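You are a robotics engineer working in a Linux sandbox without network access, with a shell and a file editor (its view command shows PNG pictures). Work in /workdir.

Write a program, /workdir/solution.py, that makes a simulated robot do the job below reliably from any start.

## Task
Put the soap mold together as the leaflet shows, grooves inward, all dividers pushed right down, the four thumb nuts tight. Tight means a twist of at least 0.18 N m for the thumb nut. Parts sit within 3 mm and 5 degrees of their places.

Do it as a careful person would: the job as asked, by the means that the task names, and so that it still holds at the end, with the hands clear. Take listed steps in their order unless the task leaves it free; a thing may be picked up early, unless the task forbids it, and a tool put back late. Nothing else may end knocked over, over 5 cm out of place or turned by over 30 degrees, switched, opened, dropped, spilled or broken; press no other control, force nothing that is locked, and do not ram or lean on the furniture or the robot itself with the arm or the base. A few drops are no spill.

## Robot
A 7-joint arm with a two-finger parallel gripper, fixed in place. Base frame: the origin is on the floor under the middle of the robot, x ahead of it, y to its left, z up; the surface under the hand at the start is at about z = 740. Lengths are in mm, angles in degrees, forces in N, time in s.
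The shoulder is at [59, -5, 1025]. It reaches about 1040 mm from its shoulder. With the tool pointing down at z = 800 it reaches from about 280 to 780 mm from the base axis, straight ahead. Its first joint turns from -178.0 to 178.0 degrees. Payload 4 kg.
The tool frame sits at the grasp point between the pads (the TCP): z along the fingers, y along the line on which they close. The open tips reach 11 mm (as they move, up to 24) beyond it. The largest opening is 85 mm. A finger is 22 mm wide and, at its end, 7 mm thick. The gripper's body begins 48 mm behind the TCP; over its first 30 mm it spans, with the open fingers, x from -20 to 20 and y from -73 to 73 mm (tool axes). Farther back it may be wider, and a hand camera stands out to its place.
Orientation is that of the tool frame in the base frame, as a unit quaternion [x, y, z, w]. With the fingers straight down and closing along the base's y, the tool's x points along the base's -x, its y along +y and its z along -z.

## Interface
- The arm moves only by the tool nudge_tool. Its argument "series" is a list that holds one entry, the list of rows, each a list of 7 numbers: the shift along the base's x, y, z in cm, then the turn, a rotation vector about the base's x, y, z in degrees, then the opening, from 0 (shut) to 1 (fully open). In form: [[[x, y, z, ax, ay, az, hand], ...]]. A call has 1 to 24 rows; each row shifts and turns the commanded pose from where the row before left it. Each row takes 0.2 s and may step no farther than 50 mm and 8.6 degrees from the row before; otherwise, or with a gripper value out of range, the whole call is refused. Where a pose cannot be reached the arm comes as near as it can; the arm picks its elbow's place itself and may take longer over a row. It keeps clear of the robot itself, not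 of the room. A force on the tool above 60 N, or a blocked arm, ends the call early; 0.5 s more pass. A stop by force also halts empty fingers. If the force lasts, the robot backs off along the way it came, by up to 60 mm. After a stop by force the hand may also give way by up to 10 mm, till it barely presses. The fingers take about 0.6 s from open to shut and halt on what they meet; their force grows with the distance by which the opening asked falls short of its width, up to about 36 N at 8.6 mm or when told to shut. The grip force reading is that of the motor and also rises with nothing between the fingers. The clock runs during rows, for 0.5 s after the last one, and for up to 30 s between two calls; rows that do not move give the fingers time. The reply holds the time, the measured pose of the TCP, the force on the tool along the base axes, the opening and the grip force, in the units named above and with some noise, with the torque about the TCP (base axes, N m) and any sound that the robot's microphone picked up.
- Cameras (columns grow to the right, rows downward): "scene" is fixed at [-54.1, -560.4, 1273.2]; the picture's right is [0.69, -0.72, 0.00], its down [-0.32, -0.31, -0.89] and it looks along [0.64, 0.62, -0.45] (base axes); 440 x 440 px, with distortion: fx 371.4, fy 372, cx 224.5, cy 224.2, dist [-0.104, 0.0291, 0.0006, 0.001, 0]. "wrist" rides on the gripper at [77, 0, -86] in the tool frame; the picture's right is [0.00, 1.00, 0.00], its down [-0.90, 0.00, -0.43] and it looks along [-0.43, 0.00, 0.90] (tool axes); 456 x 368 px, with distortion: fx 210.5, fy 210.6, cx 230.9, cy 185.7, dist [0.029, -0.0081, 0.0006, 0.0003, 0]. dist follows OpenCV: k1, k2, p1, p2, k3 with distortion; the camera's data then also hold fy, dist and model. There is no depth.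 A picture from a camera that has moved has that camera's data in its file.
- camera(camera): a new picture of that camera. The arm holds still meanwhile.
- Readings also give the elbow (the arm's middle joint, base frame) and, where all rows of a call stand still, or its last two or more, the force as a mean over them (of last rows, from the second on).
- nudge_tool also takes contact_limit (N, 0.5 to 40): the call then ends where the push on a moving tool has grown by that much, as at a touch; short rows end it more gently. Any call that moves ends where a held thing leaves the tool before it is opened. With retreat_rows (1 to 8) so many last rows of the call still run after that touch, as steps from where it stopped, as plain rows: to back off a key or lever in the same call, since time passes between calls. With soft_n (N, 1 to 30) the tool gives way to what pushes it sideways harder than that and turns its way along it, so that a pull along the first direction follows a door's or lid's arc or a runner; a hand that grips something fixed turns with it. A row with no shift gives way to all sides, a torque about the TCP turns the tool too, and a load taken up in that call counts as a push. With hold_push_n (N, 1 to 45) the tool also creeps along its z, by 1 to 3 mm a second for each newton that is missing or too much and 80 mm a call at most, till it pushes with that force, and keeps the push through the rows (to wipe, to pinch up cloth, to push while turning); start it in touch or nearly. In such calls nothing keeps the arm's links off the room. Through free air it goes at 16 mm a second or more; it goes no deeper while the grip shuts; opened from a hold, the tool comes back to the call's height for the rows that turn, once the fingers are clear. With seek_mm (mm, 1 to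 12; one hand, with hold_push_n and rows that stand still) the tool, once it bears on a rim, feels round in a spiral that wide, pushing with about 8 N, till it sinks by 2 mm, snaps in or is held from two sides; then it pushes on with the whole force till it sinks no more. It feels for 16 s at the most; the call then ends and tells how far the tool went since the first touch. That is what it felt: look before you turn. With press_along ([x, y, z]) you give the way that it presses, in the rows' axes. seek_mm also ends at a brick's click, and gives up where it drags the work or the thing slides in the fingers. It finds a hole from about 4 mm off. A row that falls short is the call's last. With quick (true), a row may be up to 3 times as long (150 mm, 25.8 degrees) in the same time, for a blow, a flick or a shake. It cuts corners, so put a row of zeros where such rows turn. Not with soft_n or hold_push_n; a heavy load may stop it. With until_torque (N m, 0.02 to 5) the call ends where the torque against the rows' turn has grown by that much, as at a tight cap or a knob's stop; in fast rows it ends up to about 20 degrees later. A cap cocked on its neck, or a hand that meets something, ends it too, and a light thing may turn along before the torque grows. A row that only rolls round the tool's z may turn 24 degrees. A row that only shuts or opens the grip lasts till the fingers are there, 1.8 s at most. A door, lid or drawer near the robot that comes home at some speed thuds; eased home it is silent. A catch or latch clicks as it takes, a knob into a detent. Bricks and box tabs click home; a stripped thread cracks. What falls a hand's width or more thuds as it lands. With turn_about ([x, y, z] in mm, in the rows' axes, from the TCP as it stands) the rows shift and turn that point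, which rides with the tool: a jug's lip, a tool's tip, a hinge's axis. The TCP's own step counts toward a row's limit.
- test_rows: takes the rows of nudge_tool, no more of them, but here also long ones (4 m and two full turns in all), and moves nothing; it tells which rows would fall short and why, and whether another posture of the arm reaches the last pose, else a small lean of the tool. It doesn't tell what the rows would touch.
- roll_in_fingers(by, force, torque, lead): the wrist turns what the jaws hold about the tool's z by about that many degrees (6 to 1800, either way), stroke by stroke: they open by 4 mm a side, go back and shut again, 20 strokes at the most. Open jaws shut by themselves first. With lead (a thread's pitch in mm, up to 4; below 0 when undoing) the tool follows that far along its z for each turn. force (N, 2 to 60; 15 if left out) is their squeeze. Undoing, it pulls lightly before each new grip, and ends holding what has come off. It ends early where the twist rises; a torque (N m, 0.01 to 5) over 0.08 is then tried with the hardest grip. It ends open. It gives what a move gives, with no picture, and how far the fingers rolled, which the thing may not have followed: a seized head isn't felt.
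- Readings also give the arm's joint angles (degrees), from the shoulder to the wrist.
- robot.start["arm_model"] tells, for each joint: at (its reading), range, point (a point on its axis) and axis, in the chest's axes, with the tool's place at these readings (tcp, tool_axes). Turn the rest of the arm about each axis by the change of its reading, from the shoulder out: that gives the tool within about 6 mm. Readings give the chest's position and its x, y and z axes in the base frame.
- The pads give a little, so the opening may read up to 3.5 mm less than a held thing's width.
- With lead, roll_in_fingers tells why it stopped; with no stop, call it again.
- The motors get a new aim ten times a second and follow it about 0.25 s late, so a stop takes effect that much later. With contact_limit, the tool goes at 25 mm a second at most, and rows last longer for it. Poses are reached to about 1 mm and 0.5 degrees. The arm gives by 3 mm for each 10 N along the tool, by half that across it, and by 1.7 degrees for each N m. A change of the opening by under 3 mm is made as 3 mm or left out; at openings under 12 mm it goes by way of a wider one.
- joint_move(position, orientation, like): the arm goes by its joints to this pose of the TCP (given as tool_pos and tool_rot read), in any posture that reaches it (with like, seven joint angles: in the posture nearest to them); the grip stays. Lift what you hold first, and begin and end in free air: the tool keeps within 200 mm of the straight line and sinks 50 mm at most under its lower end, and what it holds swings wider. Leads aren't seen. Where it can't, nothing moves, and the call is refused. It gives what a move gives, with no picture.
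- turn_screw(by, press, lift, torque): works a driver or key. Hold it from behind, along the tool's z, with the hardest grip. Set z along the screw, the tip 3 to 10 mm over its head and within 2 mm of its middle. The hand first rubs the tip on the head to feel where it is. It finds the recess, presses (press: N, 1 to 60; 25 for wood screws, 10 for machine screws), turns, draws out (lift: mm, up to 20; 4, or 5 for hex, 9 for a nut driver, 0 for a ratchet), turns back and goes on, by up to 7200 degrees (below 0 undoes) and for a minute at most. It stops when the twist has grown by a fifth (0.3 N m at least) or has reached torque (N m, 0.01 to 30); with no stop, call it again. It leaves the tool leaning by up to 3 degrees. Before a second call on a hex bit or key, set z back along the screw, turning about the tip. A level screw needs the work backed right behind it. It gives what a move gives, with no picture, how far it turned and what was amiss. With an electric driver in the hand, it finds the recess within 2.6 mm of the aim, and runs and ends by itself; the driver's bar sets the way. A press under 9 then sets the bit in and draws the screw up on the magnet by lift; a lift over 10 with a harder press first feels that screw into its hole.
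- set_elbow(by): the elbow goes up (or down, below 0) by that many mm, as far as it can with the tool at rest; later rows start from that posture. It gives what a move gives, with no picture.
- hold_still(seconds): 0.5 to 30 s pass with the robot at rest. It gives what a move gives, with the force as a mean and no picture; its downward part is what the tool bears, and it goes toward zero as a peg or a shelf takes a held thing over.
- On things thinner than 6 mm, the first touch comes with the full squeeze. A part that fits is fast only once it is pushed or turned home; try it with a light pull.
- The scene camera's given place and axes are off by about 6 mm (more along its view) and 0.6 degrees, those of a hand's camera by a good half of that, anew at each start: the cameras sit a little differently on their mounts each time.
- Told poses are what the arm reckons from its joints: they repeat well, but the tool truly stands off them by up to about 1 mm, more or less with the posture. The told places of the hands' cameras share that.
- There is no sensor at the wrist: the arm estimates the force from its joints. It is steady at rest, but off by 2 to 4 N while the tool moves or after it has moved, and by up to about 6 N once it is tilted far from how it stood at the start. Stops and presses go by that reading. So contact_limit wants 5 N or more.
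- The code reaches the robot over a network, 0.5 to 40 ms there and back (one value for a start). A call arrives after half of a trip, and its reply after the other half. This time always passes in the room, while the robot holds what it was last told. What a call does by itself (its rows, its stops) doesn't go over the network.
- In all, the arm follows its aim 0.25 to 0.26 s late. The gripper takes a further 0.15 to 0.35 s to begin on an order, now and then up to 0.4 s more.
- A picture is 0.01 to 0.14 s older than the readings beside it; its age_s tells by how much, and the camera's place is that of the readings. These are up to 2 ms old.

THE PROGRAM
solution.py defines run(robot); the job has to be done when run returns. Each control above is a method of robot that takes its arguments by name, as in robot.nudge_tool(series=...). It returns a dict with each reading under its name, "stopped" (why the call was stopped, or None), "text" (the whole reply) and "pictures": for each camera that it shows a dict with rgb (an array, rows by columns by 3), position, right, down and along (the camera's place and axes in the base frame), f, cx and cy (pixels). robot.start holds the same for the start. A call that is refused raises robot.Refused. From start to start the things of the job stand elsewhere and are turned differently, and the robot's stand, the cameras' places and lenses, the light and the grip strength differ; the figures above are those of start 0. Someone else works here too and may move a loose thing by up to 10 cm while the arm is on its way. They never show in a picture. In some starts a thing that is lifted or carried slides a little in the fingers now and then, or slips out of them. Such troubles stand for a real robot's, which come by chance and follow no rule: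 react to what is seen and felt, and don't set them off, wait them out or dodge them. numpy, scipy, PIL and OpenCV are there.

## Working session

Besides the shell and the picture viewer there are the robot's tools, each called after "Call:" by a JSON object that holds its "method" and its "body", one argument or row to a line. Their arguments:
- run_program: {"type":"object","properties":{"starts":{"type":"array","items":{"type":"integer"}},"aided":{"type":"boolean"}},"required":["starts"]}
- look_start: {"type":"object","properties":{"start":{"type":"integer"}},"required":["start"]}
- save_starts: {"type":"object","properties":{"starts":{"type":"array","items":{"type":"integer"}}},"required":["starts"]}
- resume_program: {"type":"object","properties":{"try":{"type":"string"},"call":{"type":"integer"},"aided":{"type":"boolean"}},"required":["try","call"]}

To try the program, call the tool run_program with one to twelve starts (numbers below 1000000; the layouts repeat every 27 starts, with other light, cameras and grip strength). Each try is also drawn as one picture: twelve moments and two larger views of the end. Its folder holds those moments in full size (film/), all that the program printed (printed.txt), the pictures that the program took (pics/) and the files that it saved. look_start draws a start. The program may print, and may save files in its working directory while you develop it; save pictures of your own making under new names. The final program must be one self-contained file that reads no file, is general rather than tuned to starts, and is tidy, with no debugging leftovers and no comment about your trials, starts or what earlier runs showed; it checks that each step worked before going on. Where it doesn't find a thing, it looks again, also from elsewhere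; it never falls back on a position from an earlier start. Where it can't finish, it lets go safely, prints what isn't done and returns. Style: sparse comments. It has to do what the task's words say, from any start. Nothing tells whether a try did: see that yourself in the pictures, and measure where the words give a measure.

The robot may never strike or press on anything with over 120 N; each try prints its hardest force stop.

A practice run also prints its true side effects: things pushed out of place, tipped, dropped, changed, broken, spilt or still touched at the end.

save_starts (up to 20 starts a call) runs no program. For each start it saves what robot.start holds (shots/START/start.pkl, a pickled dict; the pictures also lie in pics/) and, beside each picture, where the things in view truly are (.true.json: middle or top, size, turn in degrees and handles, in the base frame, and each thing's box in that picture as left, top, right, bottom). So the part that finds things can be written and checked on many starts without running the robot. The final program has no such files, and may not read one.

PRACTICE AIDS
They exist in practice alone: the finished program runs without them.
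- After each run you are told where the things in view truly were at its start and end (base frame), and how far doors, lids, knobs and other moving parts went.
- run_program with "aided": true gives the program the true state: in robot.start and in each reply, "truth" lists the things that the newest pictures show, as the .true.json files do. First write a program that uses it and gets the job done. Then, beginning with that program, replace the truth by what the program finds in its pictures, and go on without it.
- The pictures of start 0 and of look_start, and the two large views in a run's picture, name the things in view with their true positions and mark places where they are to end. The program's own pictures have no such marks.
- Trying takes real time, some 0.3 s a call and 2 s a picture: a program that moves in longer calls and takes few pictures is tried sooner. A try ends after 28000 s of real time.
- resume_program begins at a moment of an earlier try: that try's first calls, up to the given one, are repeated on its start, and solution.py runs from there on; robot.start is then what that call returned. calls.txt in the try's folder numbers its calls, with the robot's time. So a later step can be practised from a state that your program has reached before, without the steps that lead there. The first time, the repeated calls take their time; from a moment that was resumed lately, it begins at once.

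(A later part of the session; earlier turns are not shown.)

```bash
cd /workdir && cat src/45_grasp.py; cat dev/dbg.py dev/env.py dev/mk.sh dev/mkr.sh dev/ev.sh
```

```text
# ---------------------------------------------------------------- grasps and viewpoints

FINGER_HALF_WIDTH = 11.0
TRAVEL_Z = 915.0
NUT_LEANS = (0, 15, 30, 45, 55, -15, -28)


def hand_bulk(opening):
    s, y, tip = Shape('hand', 0, 0, 0), opening / 2, tip_length(opening) - 1
    for side in (-1, 1):
        s.box(-11, 11, *sorted((side * y, side * (y + 7.5))), -50, tip)
        s.box(-11, 11, *sorted((side * y, side * (y + 16))), -50, tip - 16)
        s.box(-20, 20, *sorted((side * y, side * max(52, y + 31))), -80, tip - 38)
    s.box(-20, 20, -52, 52, -80, -48)
    s.box(-46, 46, -46, 46, -200, -78)
    s.box(46, 98, -30, 30, -125, -70)
    return s


def clearance(hand, opening, parts):
    """How near the hand comes to the table and these parts."""
    bulk = Part(hand_bulk(opening), hand)
    corners = apply(hand, [(b[i, 0], b[j, 1], b[1, 2]) for b in bulk.shape.boxes for i in (0, 1) for j in (0, 1)])
    near = [p for p in parts if gap(hand[:3, 3], p) < 130]
    return min([corners[:, 2].min() - TABLE_Z] + [gap(corners, p).min() for p in near]
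               + [gap(apply(p.T, p.shape.points), bulk).min() for p in near])


def grasp(shape, offset, side, lean, depth, skew=0.0):
    """The hand's pose in the part's frame, with the lowest fingertip corner `depth` under its top."""
    a, tip = np.radians(lean), tip_length(shape.width) - 1
    z = shape.height - depth + tip * np.cos(a) + FINGER_HALF_WIDTH * abs(np.sin(a))
    back = np.tan(a) * (z - shape.height + depth / 2)
    return flat(0, 0, 0, side) @ flat(offset, 0, 0, skew) @ aim((-back, 0, z), 0, lean)


def nut_grasp(nut, way, lean, depth):
    """The hand around a nut's head, with the lowest fingertip corner `depth` under the head's middle."""
    a, sign = np.radians(abs(lean)) + 1e-6, np.copysign(1, lean)
    ahead = sign * (min(5 / np.tan(a), 2 * FINGER_HALF_WIDTH * np.cos(a)) - 5 * np.tan(a)) / 2
    corner = apply(nut.T, Z * (COLLAR_H + NUT_H) / 2) - turn(Z * way) @ (ahead, 0, depth)
    return aim(corner, way, lean) @ flat(sign * FINGER_HALF_WIDTH, 0, 1 - tip_length(NUT.width))


def unrest(grip, lean):
    """How far from upright a held nut comes to lie if let go with this lean; on its rim is halfway."""
    tilt = tilt_of(aim((0, 0, 0), 0, lean) @ grip)
    return (tilt if tilt < 58 else 100 + 4 * abs(tilt - 92)) + 0.2 * abs(lean)


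def raised(T, z):
    """T lifted to z, and drawn toward the robot as far as the arm's reach demands."""
    T = shifted(T, Z * max(0.0, z - T[2, 3]))
    while norm(wrist_of(T)) > 724:
        T = shifted(T, -5 * unit(wrist_of(T) * [1, 1, 0]))
    return T


def vantage(point, eye_z, mount, leans=(25, 35, 15, 45, 5, 55, -5)):
    """A hand pose from which the camera, at height eye_z, sees the point clear of the fingers."""
    side = 0.6 * heading(point)
    for lean in leans:
        eye = np.r_[point[:2], eye_z] - (eye_z - point[2]) * np.tan(np.radians(lean - 14)) * (turn(Z * side) @ X)
        T = aim((0, 0, 0), side, lean)
        T = shifted(T, eye - T[:3, :3] @ mount[:3, 3])
        if reachable(T):
            return T
    if norm(point[:2]) > 500:
        return raised(aim(np.r_[point[:2], eye_z - 110], side, max(leans)), 0)
    return aim(np.r_[360 * unit(point[:2]), eye_z - 90], side)

import pickle,time
cv2.setNumThreads(1)
np.set_printoptions(precision=2,suppress=True,linewidth=250)
KNOWN={'time_s','tool_pos','tool_rot','contact_force','mean force','ft_torque','grip_width','gripper_force','joint angles','elbow','chest position','chest axes','fingers rolled','strokes','stopped','sound','','taken','stops so far',"joints allow a turn about the tool's z of"}
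SPY=[None];LOGF=[None]
class Spy:
    def __init__(s,robot): s.r=robot;s.start=robot.start;s.calls=0;s.t=robot.start['time_s'];s.truth=robot.start.get('truth');s.n=0;s.Refused=robot.Refused;SPY[0]=s
    def __getattr__(s,k):
        f=getattr(s.r,k)
        def g(**kw):
            r=f(**kw);s.calls+=1;s.t=r.get('time_s',s.t)
            if k=='camera': s.truth=r.get('truth')
            if r.get('sound'): log('   SOUND',r['sound'])
            if r.get('stopped') and 'contact_limit' not in kw: log('   STOP',r['stopped'])
            for l in r.get('text','').split('\n'):
                if l.split(':')[0].strip() not in KNOWN and not l.startswith('stopped'): log('   TEXT',l)
            return r
        return g
def log(*a):
    if SPY[0] is None:
        if LOGF[0]: print(*a)
        return
    if LOGF[0] is None: LOGF[0]=open('log.txt','w')
    print('%4d'%SPY[0].t,*a,file=LOGF[0],flush=True)
def keep_view(v):
    s=SPY[0];s.n+=1
    pickle.dump(dict(jpg=cv2.imencode('.png',v.rgb.astype(np.uint8))[1],hand=v.hand,mount=v.mount.copy(),focal=v.focal,centre=v.centre,dist=v.dist,gripper=v.gripper.boxes,white=getattr(v,'soft').mean((0,1))/v.rgb.mean((0,1)),carried=[(p.shape.name,p.T) for p in v.carried],truth=s.truth,call=s.calls),open('v%03d.pkl'%s.n,'wb'))
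    log('      view',s.n,'call',s.calls)
SH={'mold base':BASE,'grooved side':SIDE,'mold end':END,'long divider':LONG,'cross divider':CROSS,'clamp batten':BATTEN,'thumb nut':NUT}
def describe(p):
    R=turn(-Z*yaw_of(p.T))@p.T[:3,:3];s='%s %s yaw %.2f rp %s sup %.2f/%d'%(p.shape.name,np.round(p.T[:3,3],1),yaw_of(p.T),np.round(rotvec(R)[:2],1),p.support,p.seen)
    tr=[t for t in (SPY[0] and SPY[0].truth or []) if SH.get(t['name']) is p.shape or (t['name']=='mold base' and p.shape.name=='mold')]
    if tr:
        c=apply(p.T,(0,0,44 if p.shape.name in('mold','base') else p.shape.height/2));t=min(tr,key=lambda t:norm(c-t['centre']))
        s+=' | true d %s yaw %d tilt %d'%(np.round(c-t['centre'],1),t['yaw'],t['tilt'])
    return s
def show(p,tag=''): print(tag,describe(p))
def rep(a,tag,goal=None):
    r=a.reading
    e='' if goal is None else 'err %s %s'%(a.T[:3,3]-goal[:3,3],rotvec(a.T[:3,:3]@goal[:3,:3].T))
    log(tag,a.T[:3,3],e,'F',r['contact_force'],r['ft_torque'],'w',r['grip_width'],r['gripper_force'],r['stopped'] or '')
def truth_parts(tr):
    out=[]
    for t in tr:
        if t['name'] in SH:
            s=SH[t['name']];c=t['centre']
            out.append(Part(s,flat(c[0],c[1],t['foot_top_z'][0] if t['tilt']==0 else c[2]-s.height/2,t['yaw']+(90 if s is BATTEN else 0))))
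    return out
def truth_of(name,p):
    tr=[t for t in (SPY[0].truth or []) if t['name']==name]
    return min(tr,key=lambda t:norm(np.array(t['centre'])-p)) if tr else None
SHAPES={s.name:s for s in (BOARD,BASE,SIDE,END,LONG,CROSS,BATTEN,NUT)}
def keep_job(j,tag):
    P=lambda p:None if p is None else (p.shape.name,p.T,p.slack)
    pickle.dump(dict(board=j.board,white=j.white,origin=j.origin,full_grip=j.full_grip,base=P(j.base),held=P(j.held),grip=j.grip,loose=[P(p) for p in j.loose],seats=[P(s.part) for s in j.seats],mount=j.arm.mount,aimed=j.arm.aimed,asked=j.arm.asked,call=SPY[0].calls),open('job_%s.pkl'%tag,'wb'))
def load_job(j,d):
    def P(x):
        if x is None: return None
        p=Part(SHAPES[x[0]],np.array(x[1]));p.slack=x[2];return p
    j.board,j.base,j.held=d['board'],P(d['base']),P(d['held']);j.white,j.origin,j.full_grip=d['white'],d['origin'],d['full_grip'];j.grip=d['grip'];j.loose=[P(x) for x in d['loose']];j.surveys=1
    for s,x in zip(j.seats,d['seats']): s.part=P(x)
    j.arm.mount,j.arm.aimed,j.arm.asked=d['mount'],d['aimed'],d['asked'];SPY[0].calls=d['call']
TRUE_NAME={v:k for k,v in SH.items()}
VERBOSE=False
import glob,sys,os,json
os.chdir('/workdir');sys.path.insert(0,'dev')
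for f in sorted(glob.glob('src/[0-8]*.py'))+['dev/dbg.py','dev/draw.py']: exec(compile(open(f).read(),f,'exec'))
from pk import sheet
from PIL import Image
BYNAME={s.name:s for s in (BASE,SIDE,END,LONG,CROSS,BATTEN,NUT)}
def loadv(run,n,mount=None):
    d=pickle.load(open('%s/v%03d.pkl'%(run,n),'rb'))
    v=View(dict(rgb=cv2.imdecode(d['jpg'],1),f=d['focal'][0],fy=d['focal'][1],cx=d['centre'][0],cy=d['centre'][1],dist=d['dist']),d['hand'],85,d['mount'] if mount is None else mount)
    v.gripper.boxes=d['gripper'];v.carried=[Part(BYNAME[k],T) for k,T in d['carried']];v.soft*=d.get('white',1);v.truth=d['truth'];return v
#!/bin/bash
cd /workdir; cat src/[0-8]*.py dev/dbg.py "$@" > solution.py; python3 -m py_compile solution.py
#!/bin/bash
# mkr.sh job.pkl extra.py
cd /workdir; python3 -c "import sys;print('\nJOB='+repr(open(sys.argv[1],'rb').read()))" $1 > /tmp/job.py; dev/mk.sh /tmp/job.py $2
#!/bin/bash
cd /workdir; for d in runs/$1_start${2:-*}; do echo "--- $d"; grep -vE "TEXT (taken|joints|stopped)|twist at the wrist" $d/log.txt | grep -E "RETRY|TROUBLE|FAILED|PRESS [^n]|REGRIP|screwed.*False|SOUND|STOP|SHORT|TEXT|lay nut" | cut -c1-${W:-120} | head -${N:-14}; done
```

```bash
cd /workdir && head -c 29000 src/50_job.py
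```

```text
# ---------------------------------------------------------------- the mold

class Seat:
    """Where a part belongs on the base.

    rims are the heights over that at which its tips, `tip` from its middle, must find an opening; rest is
    a place beside the seat where it can be pressed level; lead keeps a tip off the bottom of its groove.
    """

    def __init__(self, shape, place, rest, rims, tip=0.0, lead=0.0):
        self.shape, self.T, self.rest, self.rims, self.tip, self.lead = shape, flat(*place), rest, rims, tip, lead
        self.part = None


def seats():
    top, both = BASE_H + WALL_H, (-1, 1)
    return ([Seat(SIDE, (0, s * STUD_Y, BASE_H, 90 + 90 * s), (12, 0, STUD_TOP - BASE_H), STUD_STEPS - BASE_H, STUD_X)
             for s in both]
            + [Seat(END, (s * END_X, 0, BASE_H, 90 * s), (0, 13, WALL_H), [WALL_H], END.length / 2, 1.2) for s in both]
            + [Seat(LONG, (0, -s * LONG_Y, BASE_H, 90 + 90 * s), (0, STUD_Y - LONG_Y, WALL_H), [WALL_H], LONG.length / 2, 1.0)
               for s in both]
            + [Seat(CROSS, (s * CROSS_X, 0, BASE_H, 90), (6, 12, WALL_H), [WALL_H], CROSS.length / 2, 0.5) for s in (0, -1, 1)]
            + [Seat(BATTEN, (s * STUD_X, 0, top, 90), (0, 65 * s, 0), STUD_STEPS - top, STUD_Y) for s in both]
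            + [Seat(NUT, (x, y, top + BATTEN_H), (0, -0.45 * y, 0), [NUT_H]) for x, y in (STUDS[i] for i in (0, 3, 1, 2))])


# offsets (along the part, away from the blocked tip; across it) that are tried in turn
GROOVE_FEELERS = [(0, 0), (0.8, 0.5), (0.8, -0.5), (1.8, 0), (1, 2), (1, -2), (2.8, 0.5), (2.2, -2), (2.2, 2), (-1, 0), (3.8, 0)]
HOLE_FEELERS = [(0, 0)] + [(r * np.cos(a), r * np.sin(a)) for r, count, first in ((1.3, 6, 0), (2.4, 6, 0.5), (2.6, 6, 0), (3.6, 12, 0.5))
                           for a in (np.argsort(np.arange(count) % 2, kind='stable') + first) * 2 * np.pi / count]
WIGGLES = [(0, 0)] + [(s * b, s * a) for b, a in ((0, 0.6), (0.7, 0), (0, 1.2), (0.7, 0.9), (0.7, -0.9), (1.4, 0))
                      for s in (1, -1)]
# heights over a rim, and offsets, through which a tip is swung until it drops in
SWING = [(2, 0, 0), (2, 0, 0), (-1.2, 0, 0), (-1.7, 0.7, 1.3), (-2, -0.7, 1.3), (-2.3, -0.7, -1.3), (-2.6, 0.7, -1.3),
         (-2.9, 0, 0), (-3.3, 0, 0)]
THREAD_H = 6.0
TORQUE = 0.3


def headroom(shape):
    """The clearance under a carried part that allows for its sliding down in the fingers."""
    return min(shape.height, 32) + 12


class Job:
    def __init__(self, robot):
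        self.arm, self.seats = Arm(robot), seats()
        self.board = self.base = None
        self.held = self.grip = self.full_grip = self.origin = None
        self.loose, self.views, self.surveys, self.white = [], [], 0, np.ones(3, np.float32)

    @property
    def placed(self):
        return [s.part for s in self.seats if s.part]

    @property
    def scene(self):
        return [self.base] + self.placed + self.loose

    def obstacles(self, but=None):
        return [Part(BOARD, self.board), Part(RACKS, self.board), Part(POSTS, self.base.T)] + [
            p for p in self.scene if p is not but]

    def floor(self, xy):
        """The height of the table, the board or the mold at this place."""
        tops = [TABLE_Z]
        for part in [Part(BOARD, self.board), self.base] + self.placed:
            local, boxes = apply(inv(part.T), (*xy, 0))[:2], part.shape.boxes
            tops += list(part.T[2, 3] + boxes[((boxes[:, 0, :2] < local) & (local < boxes[:, 1, :2])).all(1), 1, 2])
        return max(tops)

    # ------------------------------------------------------------ moving and looking

    def go(self, T, z=TRAVEL_Z):
        """To T, over everything on the table."""
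        arm, here = self.arm, self.arm.aimed
        near = norm((T - here)[:2, 3]) < 15 and norm(difference(here, T)[3:]) < 8
        stop = arm.move(*([] if near else [raised(A, z) for A in (here, T) if A[2, 3] < z - 1]), T)
        if stop == OUT_OF_REACH:
            arm.move(raised(arm.aimed, z + 60))
            arm.unfold(raised(T, z + 60))
            stop = arm.move(T)
        if not stop and norm((arm.T - T)[:3, 3]) > 3:
            log('   LAG', difference(arm.T, T))  #DBG
            arm.follow([T] * 3)
            arm.aimed = arm.T
            stop = arm.move(T)
        if stop:
            raise Trouble('the arm was stopped on its way')
        self.check_held()

    def look_at(self, point, eye_z=1000.0):
        if self.board is not None:
            point = apply(self.board, np.clip(apply(inv(self.board), point), (-480, -250, 0), (540, 130, 100)))
        if self.held:
            self.go(vantage(point, eye_z + 70, self.arm.mount, (10, 0)))
        else:
            self.arm.asked = FULL_OPENING
            self.go(vantage(point, eye_z, self.arm.mount))
        return self.look()

    def look(self):
        view = self.arm.look()
        view.soft *= self.white
        if self.held:
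            self.held.T = view.hand @ self.grip
            view.carried = [Part(self.held.shape, self.held.T)]
        keep_view(view)  #DBG
        return view

    def find_base(self):
        """Finds the base, and corrects the camera's mount and colours on it."""
        arm = self.arm
        arm.unfold(aim((500, 80, 1020), 0, 25))
        views = [self.look()]
        for y in (None, -150, 330):
            if y is not None:
                views.append(self.look_at(np.array([650, y, BOARD_Z]), 1120))
            bases = []
            for x, y, yaw in Plan(views, BASE, BOARD_Z + BASE_H, WORK_AREA).rectangles(*LINER, 3):
                bases.append(Part(BASE, flat(x, y, BOARD_Z, yaw - 180)))
                fit(views, bases[-1:], (10, 10, 6, 0.5, 0.5, 5), view_error=FIXED)
                log('    cand', describe(bases[-1]))  #DBG
            self.base = max(bases, key=lambda p: p.support, default=None)
            if self.base and self.base.support > 0.5:
                break
        else:
            raise Trouble('the base is not in sight')
        centre = self.base.T[:3, 3] * [1, 1, 0]
        self.base.T = flat(*centre[:2], BOARD_Z, yaw_of(self.base.T))
        for offset, side, lean in (((-30, -50, 895), 100, 0), ((-100, 0, 900), 0, 30), ((-30, 50, 895), -100, 0),
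                                   ((-40, 0, 885), 0, 0)):
            self.go(raised(aim(centre + offset, side, lean), 0), 880)
            views.append(self.look())
        before = arm.mount.copy()  #DBG
        fit(views, [self.base], (20, 20, 0.2, 0.05, 0.05, 10), reaches=(10, 7, 4, 3, 2, 1.5, 1.5),
            mount_error=(4, 4, 4, 0.5, 0.5, 0.5))
        log('base', describe(self.base), 'mount', untwist(inv(before) @ arm.mount))  #DBG
        if self.base.support < 0.55:
            raise Trouble('the base could not be measured')
        self.base.T = flat(*self.base.T[:3, 3], yaw_of(self.base.T))
        liner = apply(self.base.T, [(x, y, BASE_H) for x in (-70, 0, 70) for y in (-50, 0, 50)])
        self.white = 220 / np.median(np.vstack([v.colours(liner, []) for v in views]), axis=0).astype(np.float32)
        for view in views:
            view.soft *= self.white
        self.views = views

    def survey(self):
        """Looks over the whole table, each time from other places, for the parts that are missing."""
        anchor = flat(*apply(self.base.T, (0, -35, 0))[:2], BOARD_Z, -90) if self.board is None else self.board
        dx, dy = ((0, 0), (45, 60), (-45, -50), (0, 100))[self.surveys % 4]
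        views = [] if self.surveys else self.views
        self.surveys += 1
        for x, y in ((215, 0), (410, 30), (110, -135), (-110, -135), (-235, -40), (-400, 30), (-260, 70)):
            views.append(self.look_at(apply(anchor, (x + dx, y + dy, 20)), 1040))
        for shape in (END, LONG, CROSS, SIDE, BATTEN, NUT):
            if shape is SIDE and self.board is None:
                self.board = self.board_under_racks()
                if self.board is None:
                    return
            count = sum(s.shape is shape and not s.part for s in self.seats) - sum(p.shape is shape for p in self.loose)
            if count > 0:
                self.loose += find(shape, views, self.table_area(), self.scene, self.floor, count)
        for p in self.loose:  #DBG
            log('  loose', describe(p))  #DBG

    def table_area(self):
        if self.board is None:
            return WORK_AREA
        corners = apply(self.board, [(x, y, 0) for x in TABLE_AREA[::2] for y in TABLE_AREA[1::2]])[:, :2]
        return (*np.sort(corners, axis=0)[:2].mean(0), *np.sort(corners, axis=0)[2:].mean(0))

    def board_under_racks(self):
        boards = [flat(*p.T[:2, 3], BOARD_Z, wrap(2 * yaw_of(p.T)) / 2 - 90) @ flat(-slot, 0, 0)
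                  for p in self.loose for slot in RACK_SLOTS[p.shape.name]]

        def misfit(T):
            return sum(min(20, *(norm(apply(T, (x, 0, 0))[:2] - p.T[:2, 3]) for x in RACK_SLOTS[p.shape.name]))
                       for p in self.loose)
        return min(boards, key=misfit) if len(self.loose) > 2 else None

    def shift_mold(self, T):
        change = flat(*T[:2, 3], BOARD_Z, yaw_of(T)) @ inv(self.base.T)
        for part in [self.base] + self.placed:
            part.T = change @ part.T

    def drawn_mold(self):
        """The mold so far as one rigid part, with everything exactly in its seat."""
        return merged([self.base] + [Part(s.shape, self.base.T @ s.T) for s in self.seats if s.part])

    def track_mold(self, views, start=None):
        """Corrects the mold's pose as a whole; tells whether the views bear it out."""
        mold = self.drawn_mold()
        if start is not None:
            mold.T = start
        fit(views, [mold], (5, 5, 0.1, 0.05, 0.05, 2), self.loose, (4, 2.5, 1.5, 1.5))
        log('  track', describe(mold), 'moved', untwist(inv(self.base.T) @ mold.T))  #DBG
        if mold.support > 0.5:
            self.shift_mold(mold.T)
        return mold.support > 0.5

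    def search_mold(self, views):
        """Finds the mold anew, by its liner or by the top of a side."""
        area, starts = around(self.base.T[:2, 3], 240), []
        if self.seats[0].part:
            for x, y, yaw in Plan(views, SIDE, BOARD_Z + BASE_H + WALL_H, area).rectangles(SIDE.length, SIDE.width, 4):
                starts += [flat(x, y, BOARD_Z, yaw - 180) @ flat(0, s * STUD_Y, 0) for s in (-1, 1)]
        for x, y, yaw in Plan(views, BASE, BOARD_Z + BASE_H, area).rectangles(*LINER, 2):
            starts.append(flat(x, y, BOARD_Z, yaw - 180))
        molds = [Part(self.drawn_mold().shape, T) for T in starts]
        for mold in molds:
            fit(views, [mold], (10, 10, 0.5, 0.05, 0.05, 4), reaches=(6, 4, 2.5, 1.5), view_error=FIXED)
            log('    cand', describe(mold))  #DBG
        return bool(molds) and self.track_mold(views, max(molds, key=lambda p: p.support).T)

    def mold_views(self, spread=60, eye_z=1000):
        points = [apply(self.base.T, (x, -10, 60)) for x in (-spread, spread)]
        return [self.look_at(p, eye_z) for p in sorted(points, key=lambda p: norm(p - self.arm.aimed[:3, 3]))]

    def check_mold(self):
        """Measures the mold and each part in it."""
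        for spread, eye_z in ((60, 1000), (130, 1060), (30, 1120)):
            views = self.mold_views(spread, eye_z)
            if self.track_mold(views):
                break
            if self.search_mold(views):
                views = self.mold_views()
                if self.track_mold(views):
                    break
        else:
            raise Trouble('the mold is not in sight')
        for seat in self.seats:
            if seat.part:
                seat.part.T = self.base.T @ seat.T
        fit(views, [self.base] + self.placed, [(1, 1, 0.1, 0, 0, 0.3)] + [
            (1, 0.7, 1.5, 0.7, 0.5 * (p.shape is not NUT), 0.3 * (p.shape is not NUT)) for p in self.placed],
            self.loose, (3, 2, 1.5, 1.5))
        log('   base', describe(self.base))  #DBG
        log('   high', *['%.1f/%.2f' % (self.excess(s), s.part.support) for s in self.seats if s.part])  #DBG

    def excess(self, seat):
        """How far the higher tip of a placed part stands above its seat."""
        T = inv(self.base.T @ seat.T) @ seat.part.T
        return T[2, 3] + abs(T[2, 0]) * seat.shape.length / 2

    def mold_stayed(self, view):
        mold = merged([self.base] + self.placed)
        fit([view], [mold], (5, 5, 0.1, 0.05, 0.05, 2), self.loose, view_error=2 * VIEW_ERROR)
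        moved = untwist(inv(self.base.T) @ mold.T)
        log('  stayed', describe(mold), 'moved', moved)  #DBG
        return mold.support > 0.4 and norm(moved[:2]) < 3.5 and abs(moved[5]) < 1

    def inspect(self, part):
        """Measures a loose part from close by; it may have been moved."""
        self.loose.remove(part)
        shape, area = part.shape, self.table_area()
        for eye_z in (985, 985, 1060, 985):
            along, across = part.T[:3, 0] * [1, 1, 0] * 0.15 * shape.length, part.T[:3, 1] * [1, 1, 0] * 35
            if shape is NUT:
                along, across = X * 15, Y * 50
            points = [middle(part) + s * (along + across) for s in (-1, 1)]
            views = [self.look_at(p, eye_z) for p in sorted(points, key=lambda p: norm(p - self.arm.aimed[:3, 3]))]
            near = refine(part, views, self.scene, self.floor)
            log('  near', describe(near))  #DBG
            if near.support < 0.75:
                others = find(shape, views, np.clip(around(middle(part), 140), area[:2] * 2, area[2:] * 2),
                              self.scene, self.floor, 1)
                near = others[0] if others and others[0].support > near.support + 0.05 else near
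            if near.support > 0.4 and not any(overlap(near, p) for p in self.scene):
                settled, part = norm(middle(near) - middle(part)) < 40 and eye_z < 1000, near
                if settled and part.support > 0.52:
                    self.loose.append(part)
                    self.level(part, views)
                    return part, views
        raise Trouble(f'the {shape.name} is not where it was')

    def level(self, part, views):
        """Measures a part that stands squarely on the board or the table with that known."""
        floor = self.floor(middle(part)[:2])
        if tilt_of(part.T) < {NUT: 8, BATTEN: 1.5}.get(part.shape, 2) and abs(part.T[2, 3] - floor) < 3.5:
            part.T = flat(*middle(part)[:2], floor, yaw_of(part.T))
            part.slack = (4, 4, 0.3, 0.05, 0.05, 2 * (part.shape is not NUT))
        fit(views, [part], part.slack, self.scene, (2.5, 1.5, 1.5))
        log('  level', describe(part), part.slack[2])  #DBG

    # ------------------------------------------------------------ picking and laying down

    def has_room(self, hand):
        """Whether the hand and the wrist stay over the table."""
        ends = apply(inv(self.board), apply(hand, [(0, 0, 0), (0, 0, -WRIST_TO_TCP)]))
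        return ends[:, 0].min() > TABLE_AREA[0] + 35 and ends[:, 0].max() < TABLE_AREA[2] and ends[:, 1].max() < TABLE_AREA[3]

    def plan_grasp(self, part, goals):
        """The best grasp of this part that also serves at one of the goals: grasp, opening, goal, skew.

        With no goal the fingers may come askew to the part, which they turn as they shut.
        """
        shape, options = part.shape, []
        offsets = {SIDE: (35, 0, -35), BATTEN: (0, -30, 30, -55, 55)}.get(shape, (0,))
        depths = (8.5, 7, 5.5, 4) if shape is BATTEN else (32, 26, 20)
        leans = (0, 10, 20, -10) if shape is CROSS else (0, 10, 20, 30, 40, 50, -10, -20)
        skews = (0,) if goals else (0, 15, -15, 28, -28, 40, -40)
        for side, lean, offset, depth, skew, goal in product((0, 180), leans, offsets, depths, skews, goals or [None]):
            G = grasp(shape, offset, side, lean, depth, skew)
            ends = [part.T @ G] + ([goal @ G] if goals else [])
            if all(reachable(shifted(T, Z * z)) for T, top in zip(ends, (45, 90)) for z in (0, top)):
                cost = (abs(lean) * (1 if lean > 0 else 2) + 0.3 * abs(offset - offsets[0]) + 40 * (1 - depth / depths[0])
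                        + abs(skew) + sum(0.1 * abs(lean_and_roll(T)[1]) + max(0, norm(wrist_of(T)) - 705) for T in ends))
                options.append((cost, G, goal, skew))
        others, studs = self.obstacles(part), [Part(POSTS, self.base.T)]
        for _, G, goal, skew in sorted(options, key=lambda o: o[0]):
            if self.has_room(part.T @ G) and not (goals and clearance(goal @ G, shape.width + 12, studs) < 4):
                a = np.radians(abs(skew))
                for opening in (shape.width + 2 * FINGER_HALF_WIDTH * np.sin(a)) / np.cos(a) + np.array([16, 9]):
                    if all(clearance(part.T @ G, o, others) > 0.7 for o in np.linspace(opening, shape.width, 3)):
                        return G, opening, goal, skew
        return None

    def plan_nut_grasp(self, nut):
        """A grasp from which the nut can be turned upright, or halfway there: grasp and opening."""
        axis, options = nut.T[:3, 2], []
        ways = range(-90, 91, 15) if abs(axis[2]) > 0.99 else heading(axis) + np.array([0, 180])
        for way, lean in product(ways, NUT_LEANS):
            cost = min(unrest(inv(aim((0, 0, 0), way, lean)) @ nut.T, then) for then in NUT_LEANS) + 0.8 * abs(lean)
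            for opening, depth in product((42, 37), (9, 6, 4.5, 3, 1.5)):
                T = nut_grasp(nut, way, lean, depth)
                if reachable(T) and reachable(shifted(T, Z * 45)) and self.has_room(T):
                    options.append((cost + 0.1 * abs(wrap(way)) + 3 * abs(depth - 6 - abs(lean) / 15) - opening, T, opening))
        others = self.obstacles(nut)
        for _, T, opening in sorted(options, key=lambda o: o[0]):
            if clearance(T, opening, others) > 1.7:
                along = unit(np.cross(axis, T[:3, 1]))
                nut.T = pose(nut.T[:3, 3], np.c_[along, np.cross(axis, along), axis])
                nut.slack = nut.slack if axis[2] > 0.99 else (2, 2, 2, 2, 2, 0)
                return inv(nut.T) @ T, opening
        raise Trouble('a nut cannot be reached')

    def pick(self, part, views, G, opening, skew=0):
        arm, shape = self.arm, part.shape
        arm.asked = max(opening, 50)
        self.go(shifted(part.T @ G, Z * 45))
        view, again = self.look(), Part(shape, part.T)
        fit([view], [again], (2, 2, 0.5, 0.2, 0.2, 0.5), [p for p in self.scene if p is not part], (4, 2.5, 1.5), FIXED)
        log('  above', describe(again))  #DBG
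        if again.support < min(0.5, 0.6 * part.support):
            raise Trouble(f'the {shape.name} is not where it was')
        fit(views + [view], [part], part.slack, self.scene, (3, 2, 1.5))
        part.T = arm.T @ inv(view.hand) @ part.T
        log('  found', describe(part))  #DBG
        arm.grip(opening)
        goal = part.T @ G
        if arm.move(shifted(goal, Z * 36), goal, step=12, contact_limit=12):
            raise Trouble(f'the fingers met something beside the {shape.name}')
        arm.grip(0)
        rep(arm, '  gripped', goal)  #DBG
        if not shape.width - 4.2 < arm.opening < (opening - 5 if skew else shape.width + 2.2):
            raise Trouble(f'the fingers missed the {shape.name}')
        part.T, G = part.T @ flat(0, 0, 0, skew), flat(0, 0, 0, -skew) @ G
        if skew:
            part.T, G = part.T @ flat(0, G[1, 3], 0), shifted(G, -Y * G[1, 3])
        self.loose.remove(part)
        self.held, self.origin, self.full_grip = part, part.T, inv(G)
        # the pads square the part and set it in the middle; only along it and in height is it as it was seen
        self.grip = inv(G) @ twist(untwist(G @ inv(arm.T) @ part.T) * (1, 0, 1, 0, 1, 0))
        arm.slide(Z * 45, step=15)
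        self.check_held()

    def check_held(self):
        if self.held and self.arm.opening < max(1.5, self.held.shape.width - 5):
            raise Dropped('a part slipped out of the fingers')

    def release(self, rise=50):
        arm, part = self.arm, self.held
        arm.slide(Z * max(0.0, arm.T[2, 3] - arm.aimed[2, 3] - 1))
        part.T, self.held = arm.T @ self.grip, None
        arm.grip(arm.opening + 12)
        arm.move(raised(arm.aimed, arm.aimed[2, 3] + rise), step=20)
        return part

    def free_places(self, shape, near, others):
        """Poses on the board with room for this shape and the fingers, the best first."""
        deep = int(170 - max(30, 0.4 * shape.length))
        spots = apply(self.board, [(x, y, 0) for x in range(-410, 411, 10) for y in range(-deep, min(deep, 100) + 1, 10)])
        spine = np.linspace(-0.5, 0.5, 9)[:, None] * (shape.length - shape.width) * self.board[:3, 1] + Z * 8
        room = np.min([gap(spots[:, None] + spine, p).min(1) + 10 * (p.shape is RACKS)
                       for p in others if p.shape is not BOARD], axis=0) - shape.width / 2
        cost = np.linalg.norm(spots - near, axis=1) + 40 * np.maximum(0, 35 - room)
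        return [flat(*spots[i], yaw_of(self.board) + 90) for i in np.argsort(cost) if room[i] > 12]

    def lay_down(self, place):
        """Lowers the held part on to a place; a rack's slot is felt for."""
        arm, shape = self.arm, self.held.shape
        self.go(shifted(place, Z * headroom(shape)) @ inv(self.grip))
        for aside in (0, 0.8, -0.8, 1.6, -1.6, 0) if shape.name in RACK_SLOTS else (0,):
            T = place @ flat(0, aside, 0) @ inv(self.grip)
            arm.move(shifted(T, Z * (arm.aimed[2, 3] + 3 * bool(aside) - T[2, 3])))
            arm.move(shifted(T, -Z * 4), step=5, contact_limit=7)
            if arm.T[2, 3] < T[2, 3] + 6:
                break
        rep(arm, '  laid down', T)  #DBG
        part = self.release(headroom(shape) + 6)
        part.T = place
        self.loose.append(part)

    def put_back(self, near=None, keep_clear=()):
        """Frees the hand: the held part goes back to its rack, or on to a free place."""
        shape, near = self.held.shape, self.origin[:3, 3] if near is None else near
        if shape.name in RACK_SLOTS:
            return self.lay_down(self.origin)
        turns, others = [pose(), HALF_TURN], self.obstacles() + list(keep_clear)
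        if shape is NUT:
            hand = aim((0, 0, 0), 0, min(NUT_LEANS, key=lambda lean: unrest(self.grip, lean)))
            nut = hand @ self.grip
            lowest = min(apply(nut, NUT.points)[:, 2].min(),
                         apply(hand, [(x, 0, tip_length(NUT.width)) for x in (-11, 11)])[:, 2].min() - 1)
            nut = shifted(nut, -np.r_[apply(nut, Z * NUT_H / 2)[:2], lowest])
            turns = [flat(0, 0, 0, way) @ nut for way in (0, 40, -40)]
            log('  lay nut', tilt_of(nut), tilt_of(hand))  #DBG
        for place in self.free_places(shape, near, others):
            for T in (place @ R for R in turns):
                hand = T @ inv(self.grip)
                if (all(reachable(shifted(hand, Z * z), 705) for z in (0, 110))
                        and clearance(shifted(hand, Z * 4), shape.width + 12, others) > 3):
                    return self.lay_down(T)
        self.lay_down(self.origin)

    def set_aside(self, nut, views, keep_clear=()):
        """Lays a nut flat on a free place."""
        self.pick(nut, views, *self.plan_nut_grasp(nut))
        self.put_back(None, keep_clear)

    def pull_needed(self):
        """How far the mold has to come toward the robot for the hand to stand upright over every stud."""
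        for pull in range(0, 250, 2):
            studs = apply(self.base.T, [(x, y - pull, STUD_TOP + 40) for x, y in STUDS])
            if (all(norm(wrist_of(aim(p))) < (724 if pull == 0 else 719) for p in studs)
                    and apply(inv(self.board), studs)[:, 1].max() < (145 if pull == 0 else 130)):
                return pull
        raise Trouble('the mold stands out of reach')

    def bring_near(self):
        pull, arm = self.pull_needed(), self.arm
        if not pull:
            return
        swept = Part(BASE, self.base.T @ flat(0, -pull, 0))
        log('pull', pull)  #DBG
        for _ in range(8):
            nuts = [p for p in self.loose if p.shape is NUT and gap(middle(p), swept) < NUT_R + 14]
            if not nuts:
                break
            self.set_aside(*self.inspect(nuts[0]), [swept])
        self.check_mold()
        side = self.seats[0].part
        T = min((side.T @ grasp(SIDE, CROSS_X / 2, way, 0, 22) for way in (0, 180)), key=lambda T: abs(lean_and_roll(T)[1]))
        arm.asked = SIDE.width + 18
        self.go(shifted(T, Z * 40))
        if arm.move(T, step=12, contact_limit=12):
            raise Trouble('the fingers met something beside the near side')
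        arm.grip(0)
        start = arm.T
        arm.slide(-self.base.T[:3, 1] * (pull + 1), step=6)
        rep(arm, '  pulled', arm.aimed)  #DBG
        self.shift_mold(shifted(self.base.T, (arm.T - start)[:3, 3] * [1, 1, 0]))
        arm.move(arm.T)
        arm.grip(SIDE.width + 18)
        arm.slide(Z * 50, step=20)
        self.check_mold()

    # ------------------------------------------------------------ seating

    def aim_of(self, seat, like):
        """The seat's pose, taken from the parts that it engages, and turned the way of `like`."""
        T = self.base.T @ seat.T
        holders = {END: (SIDE, [(s * END_X, 5, 0) for s in (-1, 1)]), LONG: (END, [(s * LONG_Y, 1.5, 0) for s in (-1, 1)]),
                   CROSS: (LONG, [(s * CROSS_X, 0, 0) for s in (-1, 0, 1)])}
        if seat.shape in holders:
            shape, marks = holders[seat.shape]
            a, b = (min(apply(p.T, np.add(marks, Z * 0.8 * WALL_H)), key=lambda w: norm(w - T[:3, 3]))
                    for p in self.placed if p.shape is shape)
            skew = wrap(2 * (heading(b - a) - yaw_of(T))) / 2
            T = flat(*(a + b)[:2] / 2, T[2, 3], yaw_of(T) + skew * (0.3 if seat.shape is CROSS else 1))
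        if seat.shape is SIDE:
            T = T @ flat(0, -0.3, 0)
        if seat.shape is NUT:
            return flat(*T[:3, 3], heading(T[:3, 3] - SHOULDER))
        return T if T[:3, 0] @ like[:3, 0] > 0 else T @ HALF_TURN

    def rest_of(self, seat, goal):
        return shifted(goal, (self.base.T @ seat.T)[:3, :3] @ seat.rest)

    def hover(self, seat, like):
        """Brings the held part over its rest and checks that the mold is there; gives the seat's pose."""
        for _ in range(4):
            goal = self.aim_of(seat, like)
            if not reachable(shifted(goal, Z * (seat.rims[0] + 5)) @ inv(self.grip), 732):
                raise Trouble('the mold has been moved out of reach')
            T = shifted(self.rest_of(seat, goal), Z * headroom(seat.shape)) @ inv(self.grip)
            self.go(raised(T, 0), max(TRAVEL_Z, T[2, 3]))
            view = self.look()
            log('   true', truth_of(TRUE_NAME[seat.shape], self.held.T[:3, 3]), 'mine', middle(self.held))  #DBG
            if self.mold_stayed(view):
                return goal
            self.check_mold()
        raise Trouble('the mold keeps moving')

    def pinch(self):
        """The middle of the pads' hold, in the held part's frame."""
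        shape, hand = self.held.shape, inv(self.grip)
        z = shape.height - min(16, shape.height / 2)
        return hand[:3, 3] + hand[:3, 2] * (z - hand[2, 3]) / hand[2, 2]

    def pivot(self, angle):
        """Takes into account that the held part has turned between the pads."""
        self.grip = self.grip @ pose(self.pinch(), turn(Y * angle)) @ pose(-self.pinch())

    def settle(self, rest):
        """Presses the held part level on a rest, which tells how it sits in the fingers; mends a slid grip."""
        arm, shape = self.arm, self.held.shape
        for _ in range(3):
            T = rest @ inv(self.grip)
            arm.move(shifted(T, Z * min(arm.aimed[2, 3] - T[2, 3], headroom(shape) - 5)))
            touched = arm.move(shifted(T, -Z * 10), step=5, contact_limit=10)
            self.check_held()
            if not touched:
                return False
            arm.slide(-Z * 6, step=3)
            x = untwist(inv(arm.T @ self.grip) @ rest)
            self.pivot(x[4])
            self.grip = self.grip @ flat(0, 0, rest[2, 3] - (arm.T @ self.grip)[2, 3])
            slid = (inv(self.grip) - inv(self.full_grip))[2, 3]
            log('   settle', x, 'slid %.1f' % slid, 'F', arm.force)  #DBG
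            arm.move(shifted(arm.T, -Z * 0.5))
            if -3.5 < slid < min(10, shape.height / 3):
                arm.slide(Z * 5)
                return True
            arm.grip(max(shape.width + 6, 12.5))
            arm.slide(-Z * (slid - 1), step=5, contact_limit=8)
            arm.grip(0)
            self.grip = self.grip @ flat(0, 0, rest[2, 3] - (arm.T @ self.grip)[2, 3])
            log('   REGRIP', arm.opening)  #DBG
            self.check_held()
            arm.slide(Z * 5)
        return False

    def straighten(self):
        """Levels the held part lengthwise on the near side's top."""
        rests
```

```bash
cd /workdir && tail -c +28900 src/50_job.py
```

```text
straighten(self):
        """Levels the held part lengthwise on the near side's top."""
        rests = [self.base.T @ flat(0, -STUD_Y, BASE_H + WALL_H, yaw) for yaw in (0, 180)]
        rest = min(rests, key=lambda T: abs(lean_and_roll(T @ inv(self.grip))[1]))
        self.go(shifted(rest, Z * headroom(self.held.shape)) @ inv(self.grip))
        return self.settle(rest)

    def lags(self, tip):
        """How much higher than commanded the held part's two tips are."""
        tips = apply(self.grip, [(tip, 0, 0), (-tip, 0, 0)])
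        return (apply(self.arm.T, tips) - apply(self.arm.aimed, tips))[:, 2]

    def height_over(self, goal):
        return (self.arm.T @ self.grip)[2, 3] - goal[2, 3]

    def feel_in(self, seat, goal, first):
        """Feels one tip after the other past each rim and pushes the part home; tells whether it went."""
        arm, tip = self.arm, seat.tip
        along, across, heights = 0.0, np.zeros(2), np.full(2, seat.rims[0] + 4.0)

        def hand(dx=0.0, dy=0.0):
            slope = np.degrees(np.array([0, heights[1] - heights[0], across[0] - across[1]]) / (2 * tip))
            return goal @ pose((along + dx, across.mean() + dy, heights.mean()), turn(slope)) @ inv(self.grip)

        def passes(i, rim, path):
            for moves in (SWING, [(-min(6.0, rim - 1), 0, 0)]):
                for height, dx, dy in moves:
                    heights[i] = rim + height
                    path.append(hand(dx, dy))
                arm.follow(path)
                path, lag = [], self.lags(tip)[i]
                log('    feel', rim, i, height, np.array([along, across[i]]), 'lag', self.lags(tip), 'F', arm.force)  #DBG
                if lag > 1.6:
                    lever_arm, yielded = (1 - 2 * i) * tip - self.pinch()[0], max(0.0, -height - lag - 0.6)
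                    self.pivot(-np.degrees(0.7 * yielded * lever_arm / max(abs(lever_arm), tip) ** 2))
                    return False
            return True

        arm.move(shifted(arm.aimed, Z * max(0.0, hand()[2, 3] - arm.aimed[2, 3])), hand(), step=15)
        for rim in seat.rims:
            heights[:] = rim + 2.5
            if arm.move(hand(), step=5, contact_limit=10):
                return False
            for i in (first, 1 - first):
                away = 2 * i - 1
                centre = (along + seat.lead * away * (1 + (i != first)), across[i])
                for back, aside in GROOVE_FEELERS if seat.lead else HOLE_FEELERS:
                    heights[i] = rim + 2
                    lifted = hand()
                    along, across[i] = centre[0] + back * away, centre[1] + aside
                    if passes(i, rim, [lifted]):
                        break
                else:
                    return False
            along -= seat.lead * away
            heights[:] = max(rim - 9, 1)
            arm.follow([hand()])
            heights[:] = max(rim - 12, 1)
            arm.follow([hand()])
            log('    step %.1f' % heights[0], 'lag', self.lags(tip), 'F', arm.force)  #DBG
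            if self.lags(tip).max() > 2.6:
                return False
        centre = (along, across.copy())
        for back, aside in WIGGLES if seat.shape is CROSS else WIGGLES[:4]:
            heights[:] = self.height_over(goal) + 2 * bool(back or aside)
            along, across = centre[0] + back, centre[1] + aside
            arm.follow([hand()] * 2)
            heights[:] = -4
            arm.move(hand(), step=3, contact_limit=11)
            log('    sink', (back, aside), 'level %.1f' % self.height_over(goal), 'lag', self.lags(tip), 'F', arm.force)  #DBG
            if self.height_over(goal) < 3:
                arm.move(shifted(arm.T, -Z * 10), step=3)
                log('    press', 'level %.1f' % self.height_over(goal), 'lag', self.lags(tip), 'F', arm.force)  #DBG
                if self.height_over(goal) < 1.5:
                    return True
        return False

    def feel_on(self, seat, goal):
        """Feels the held nut over the stud's tip and down to the thread; tells whether it went."""
        arm, rim = self.arm, seat.rims[0]

        def hand(offset, height):
            return goal @ flat(*offset, height) @ inv(self.grip)

        last = (0, 0)
        arm.move(shifted(arm.aimed, Z * (rim + 4 - self.height_over(goal))), hand(last, rim + 4), step=15)
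        for offset in HOLE_FEELERS:
            arm.follow([hand(last, rim + 2)] + [hand(offset, rim + z) for z in (2, 2, -1, -4)])
            last = offset
            log('    feel nut', np.array(offset), 'level %.1f' % self.height_over(goal), 'F', arm.force)  #DBG
            if self.height_over(goal) < rim - 2.2:
                arm.move(hand(offset, THREAD_H - 3), step=2)
                log('    thread', 'level %.1f' % self.height_over(goal), 'F', arm.force)  #DBG
                if self.height_over(goal) < THREAD_H + 2:
                    return True
        return False

    def insert(self, seat, like):
        """Brings the held part into its seat, a nut only on to its thread; gives the seat's pose."""
        for attempt in range(4):
            level = attempt > 0 and seat.shape in (END, CROSS) and self.straighten()
            goal = self.hover(seat, like)
            first = (attempt + ((goal @ inv(self.grip))[:3, 0] @ goal[:3, 0] < 0)) % 2
            if level or self.settle(self.rest_of(seat, goal)):
                if self.feel_on(seat, goal) if seat.shape is NUT else self.feel_in(seat, goal, int(first)):
                    return goal
            self.look()  #DBG
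            log('   FAILED', truth_of(TRUE_NAME[seat.shape], self.held.T[:3, 3]), 'mine', middle(self.held))  #DBG
            self.check_held()
            self.arm.slide(Z * (seat.rims[0] + 25 - self.height_over(goal)), step=8)
            self.check_mold()
        raise Trouble(f'the {seat.shape.name} does not go in')

    def press_down(self, seat):
        """Presses on a placed part with the fingertips; gives how far it still stands above its seat."""
        arm, shape, excess = self.arm, seat.shape, []
        arm.asked = 0.0
        for x in (0,) if shape is NUT else (-0.3 * shape.length, 0.3 * shape.length):
            top = apply(self.base.T @ seat.T, (x, 0, shape.height))
            T = aim(top + Z * (tip_length(0) - 1), heading(top))
            self.go(raised(shifted(T, Z * 30), 0), 890)
            arm.move(shifted(T, -Z * 5), step=5, contact_limit=10)
            arm.slide(-Z * 8, step=3)
            excess.append(arm.T[2, 3] - T[2, 3])
            arm.slide(Z * 35)
        log('  PRESS', shape.name, np.array(excess))  #DBG
        return max(excess)

    def verify(self, newest):
        """Presses down whatever looks high; the newest part counts as loose again if it stays so."""
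        self.check_mold()
        for seat in self.seats:
            if seat.part and seat.shape is not NUT and (
                    self.excess(seat) > 2 or seat.part.support < 0.5 if seat is newest else self.excess(seat) > 3.5):
                if self.press_down(seat) > 2 and seat is newest:
                    self.loose.append(seat.part)
                    seat.part = None
                    raise Trouble(f'the {seat.shape.name} is not right down')

    # ------------------------------------------------------------ nuts

    def nut_hand(self, seat, height, roll=0.0):
        """The hand around a nut that is this high over its seat, with the fingertips clear of the batten."""
        p = np.r_[seat.part.T[:2, 3], (self.base.T @ seat.T)[2, 3] + height + 6 + tip_length(NUT.width) - 1]
        return aim(p, heading(p - SHOULDER) + roll)

    def cinch(self, seat, height):
        """Turns a nut on with the hardest grip; tells whether it became so tight that the pads slipped.

        The fingers part as they climb a corner of the nut, which takes about twice the twist asked for.
        """
        arm, openings, slipped = self.arm, [], 0
        arm.move(self.nut_hand(seat, height, 75))
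        arm.grip(0)
        if arm.opening < NUT.width - 6:
            seat.part = None
            raise Dropped('a nut is not on its stud')
        while len(openings) < 30 and slipped < 7 and not arm.spin(-5):
            openings.append(arm.opening)
            slipped += bool(slipped or arm.opening > min(openings) + 1.15)
        log('  cinch', slipped, openings, 'yaw', self.look() and truth_of('thumb nut', seat.part.T[:3, 3]))  #DBG
        arm.grip(NUT.width + 10)
        return slipped == 7

    def screw(self, seat, height, loose=True):
        """Runs the nut between the fingers down from this height; tells whether it came tight at the bottom."""
        arm, tight = self.arm, False
        for _ in range(8):
            if loose:
                rolled, stop = arm.roll(720, TORQUE)
                height -= rolled / 360
                loose = not stop and height > 0.05
                arm.slide(Z * (self.nut_hand(seat, max(0.0, height)) - arm.aimed)[2, 3])
            else:
                tight = self.cinch(seat, max(0.0, height))
                if tight or height < -2:
                    break
                height, loose = height - 0.4, True
        log('  screwed', height, tight)  #DBG
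        arm.move(raised(arm.aimed, arm.aimed[2, 3] + 40), step=20)
        return tight and height < 1.5

    def tighten(self, seat):
        """Feels whether a nut is on its stud, right down and tight, and makes it so."""
        arm = self.arm
        for attempt in range(4):
            height = max(0.0, self.press_down(seat))
            arm.asked = NUT.width + 14
            T = self.nut_hand(seat, height)
            self.go(shifted(T, Z * 25), 890)
            if arm.move(T, step=8, contact_limit=10):
                raise Trouble('the fingers met something beside a nut')
            if attempt > 1 and height > 2:
                height -= arm.roll(-432, 2 * TORQUE)[0] / 360
            if self.screw(seat, height, attempt > 1):
                return
        raise Trouble('a nut does not come tight')

    # ------------------------------------------------------------ steps

    def next_loose(self, seat):
        for _ in range(3):
            parts = [p for p in self.loose if p.shape is seat.shape]
            if parts and self.board is not None:
                goal = self.base.T @ seat.T
                return min(parts, key=lambda p: norm(p.T[:3, 3] - goal[:3, 3])
                           + 1000 * (p.shape is END and p.T[:3, 0] @ goal[:3, 0] < 0))
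            self.survey()
        raise Trouble(f'no {seat.shape.name} is in sight')

    def fetch(self, seat):
        """Picks up a part for this seat; gives the pose in which it is to go there."""
        part, goal = self.next_loose(seat), self.base.T @ seat.T
        goals = [goal] if seat.shape in (SIDE, END) else [goal, goal @ HALF_TURN]
        for _ in range(4):
            part, views = self.inspect(part)
            if part.shape is NUT:
                self.pick(part, views, *self.plan_nut_grasp(part))
                if unrest(self.grip, 0) < 2.5:
                    return goal
                self.put_back()
                continue
            plan = self.plan_grasp(part, goals) or part.shape in (SIDE, BATTEN) and self.plan_grasp(part, [])
            if not plan:
                break
            G, opening, way, skew = plan
            log('  plan', untwist(G @ inv(aim((0, 0, 0)))), opening, skew, way is None)  #DBG
            self.pick(part, views, G, opening, skew)
            if way is not None:
                return way
            self.put_back(goal[:3, 3])
        raise Trouble(f'the {seat.shape.name} cannot be reached')

    def fill(self, seat):
        if self.seats[0].part:
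            self.bring_near()
        goal = self.insert(seat, self.fetch(seat))
        if seat.shape is NUT:
            seat.part, self.held = self.held, None
            seat.part.T = goal
            keep_job(self, 'nut')  #DBG
            if not self.screw(seat, THREAD_H):
                self.check_mold()
                self.tighten(seat)
        else:
            seat.part = self.release()
            seat.part.T = goal
        self.verify(seat)

    def recover(self, trouble):
        """Frees the hand and lifts it clear."""
        arm = self.arm
        if isinstance(trouble, Dropped):
            self.held = None
        if self.held:
            self.put_back()
        arm.grip(max(arm.asked, arm.opening + 10))
        arm.move(raised(arm.aimed, TRAVEL_Z), step=20)
        self.check_mold()

    def run(self):
        self.find_base()
        self.survey()
        self.assemble()

    def assemble(self):
        """Fills the seats in their order and then goes over the nuts once more."""
        unchecked, troubles, trouble = [s for s in self.seats if s.shape is NUT], {}, None
        while unchecked:
            seat = next((s for s in self.seats if not s.part), unchecked[0])
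            log('=== seat', self.seats.index(seat), seat.shape.name, 'call', self.arm.robot.calls, self.arm.reading['joint angles'])  #DBG
            keep_job(self, '%d_%d' % (self.seats.index(seat), self.arm.robot.calls))  #DBG
            try:
                if trouble:
                    self.recover(trouble)
                    trouble = None
                if seat.part:
                    self.bring_near()
                    self.tighten(seat)
                    self.check_mold()
                    unchecked.remove(seat)
                else:
                    self.fill(seat)
            except Trouble as error:
                log('RETRY', error)  #DBG
                trouble, troubles[seat] = error, troubles.get(seat, 0) + 1
                if troubles[seat] > 6:
                    raise


def run(robot):
    robot = Spy(robot)  #DBG
    job = Job(robot)
    try:
        job.run()
        print('Done. cpu %d' % time.process_time())
    except Trouble as trouble:
        log('TROUBLE', trouble)  #DBG
        print(f'Not done: {trouble}.', sum(bool(s.part) for s in job.seats), 'cpu %d' % time.process_time())
```

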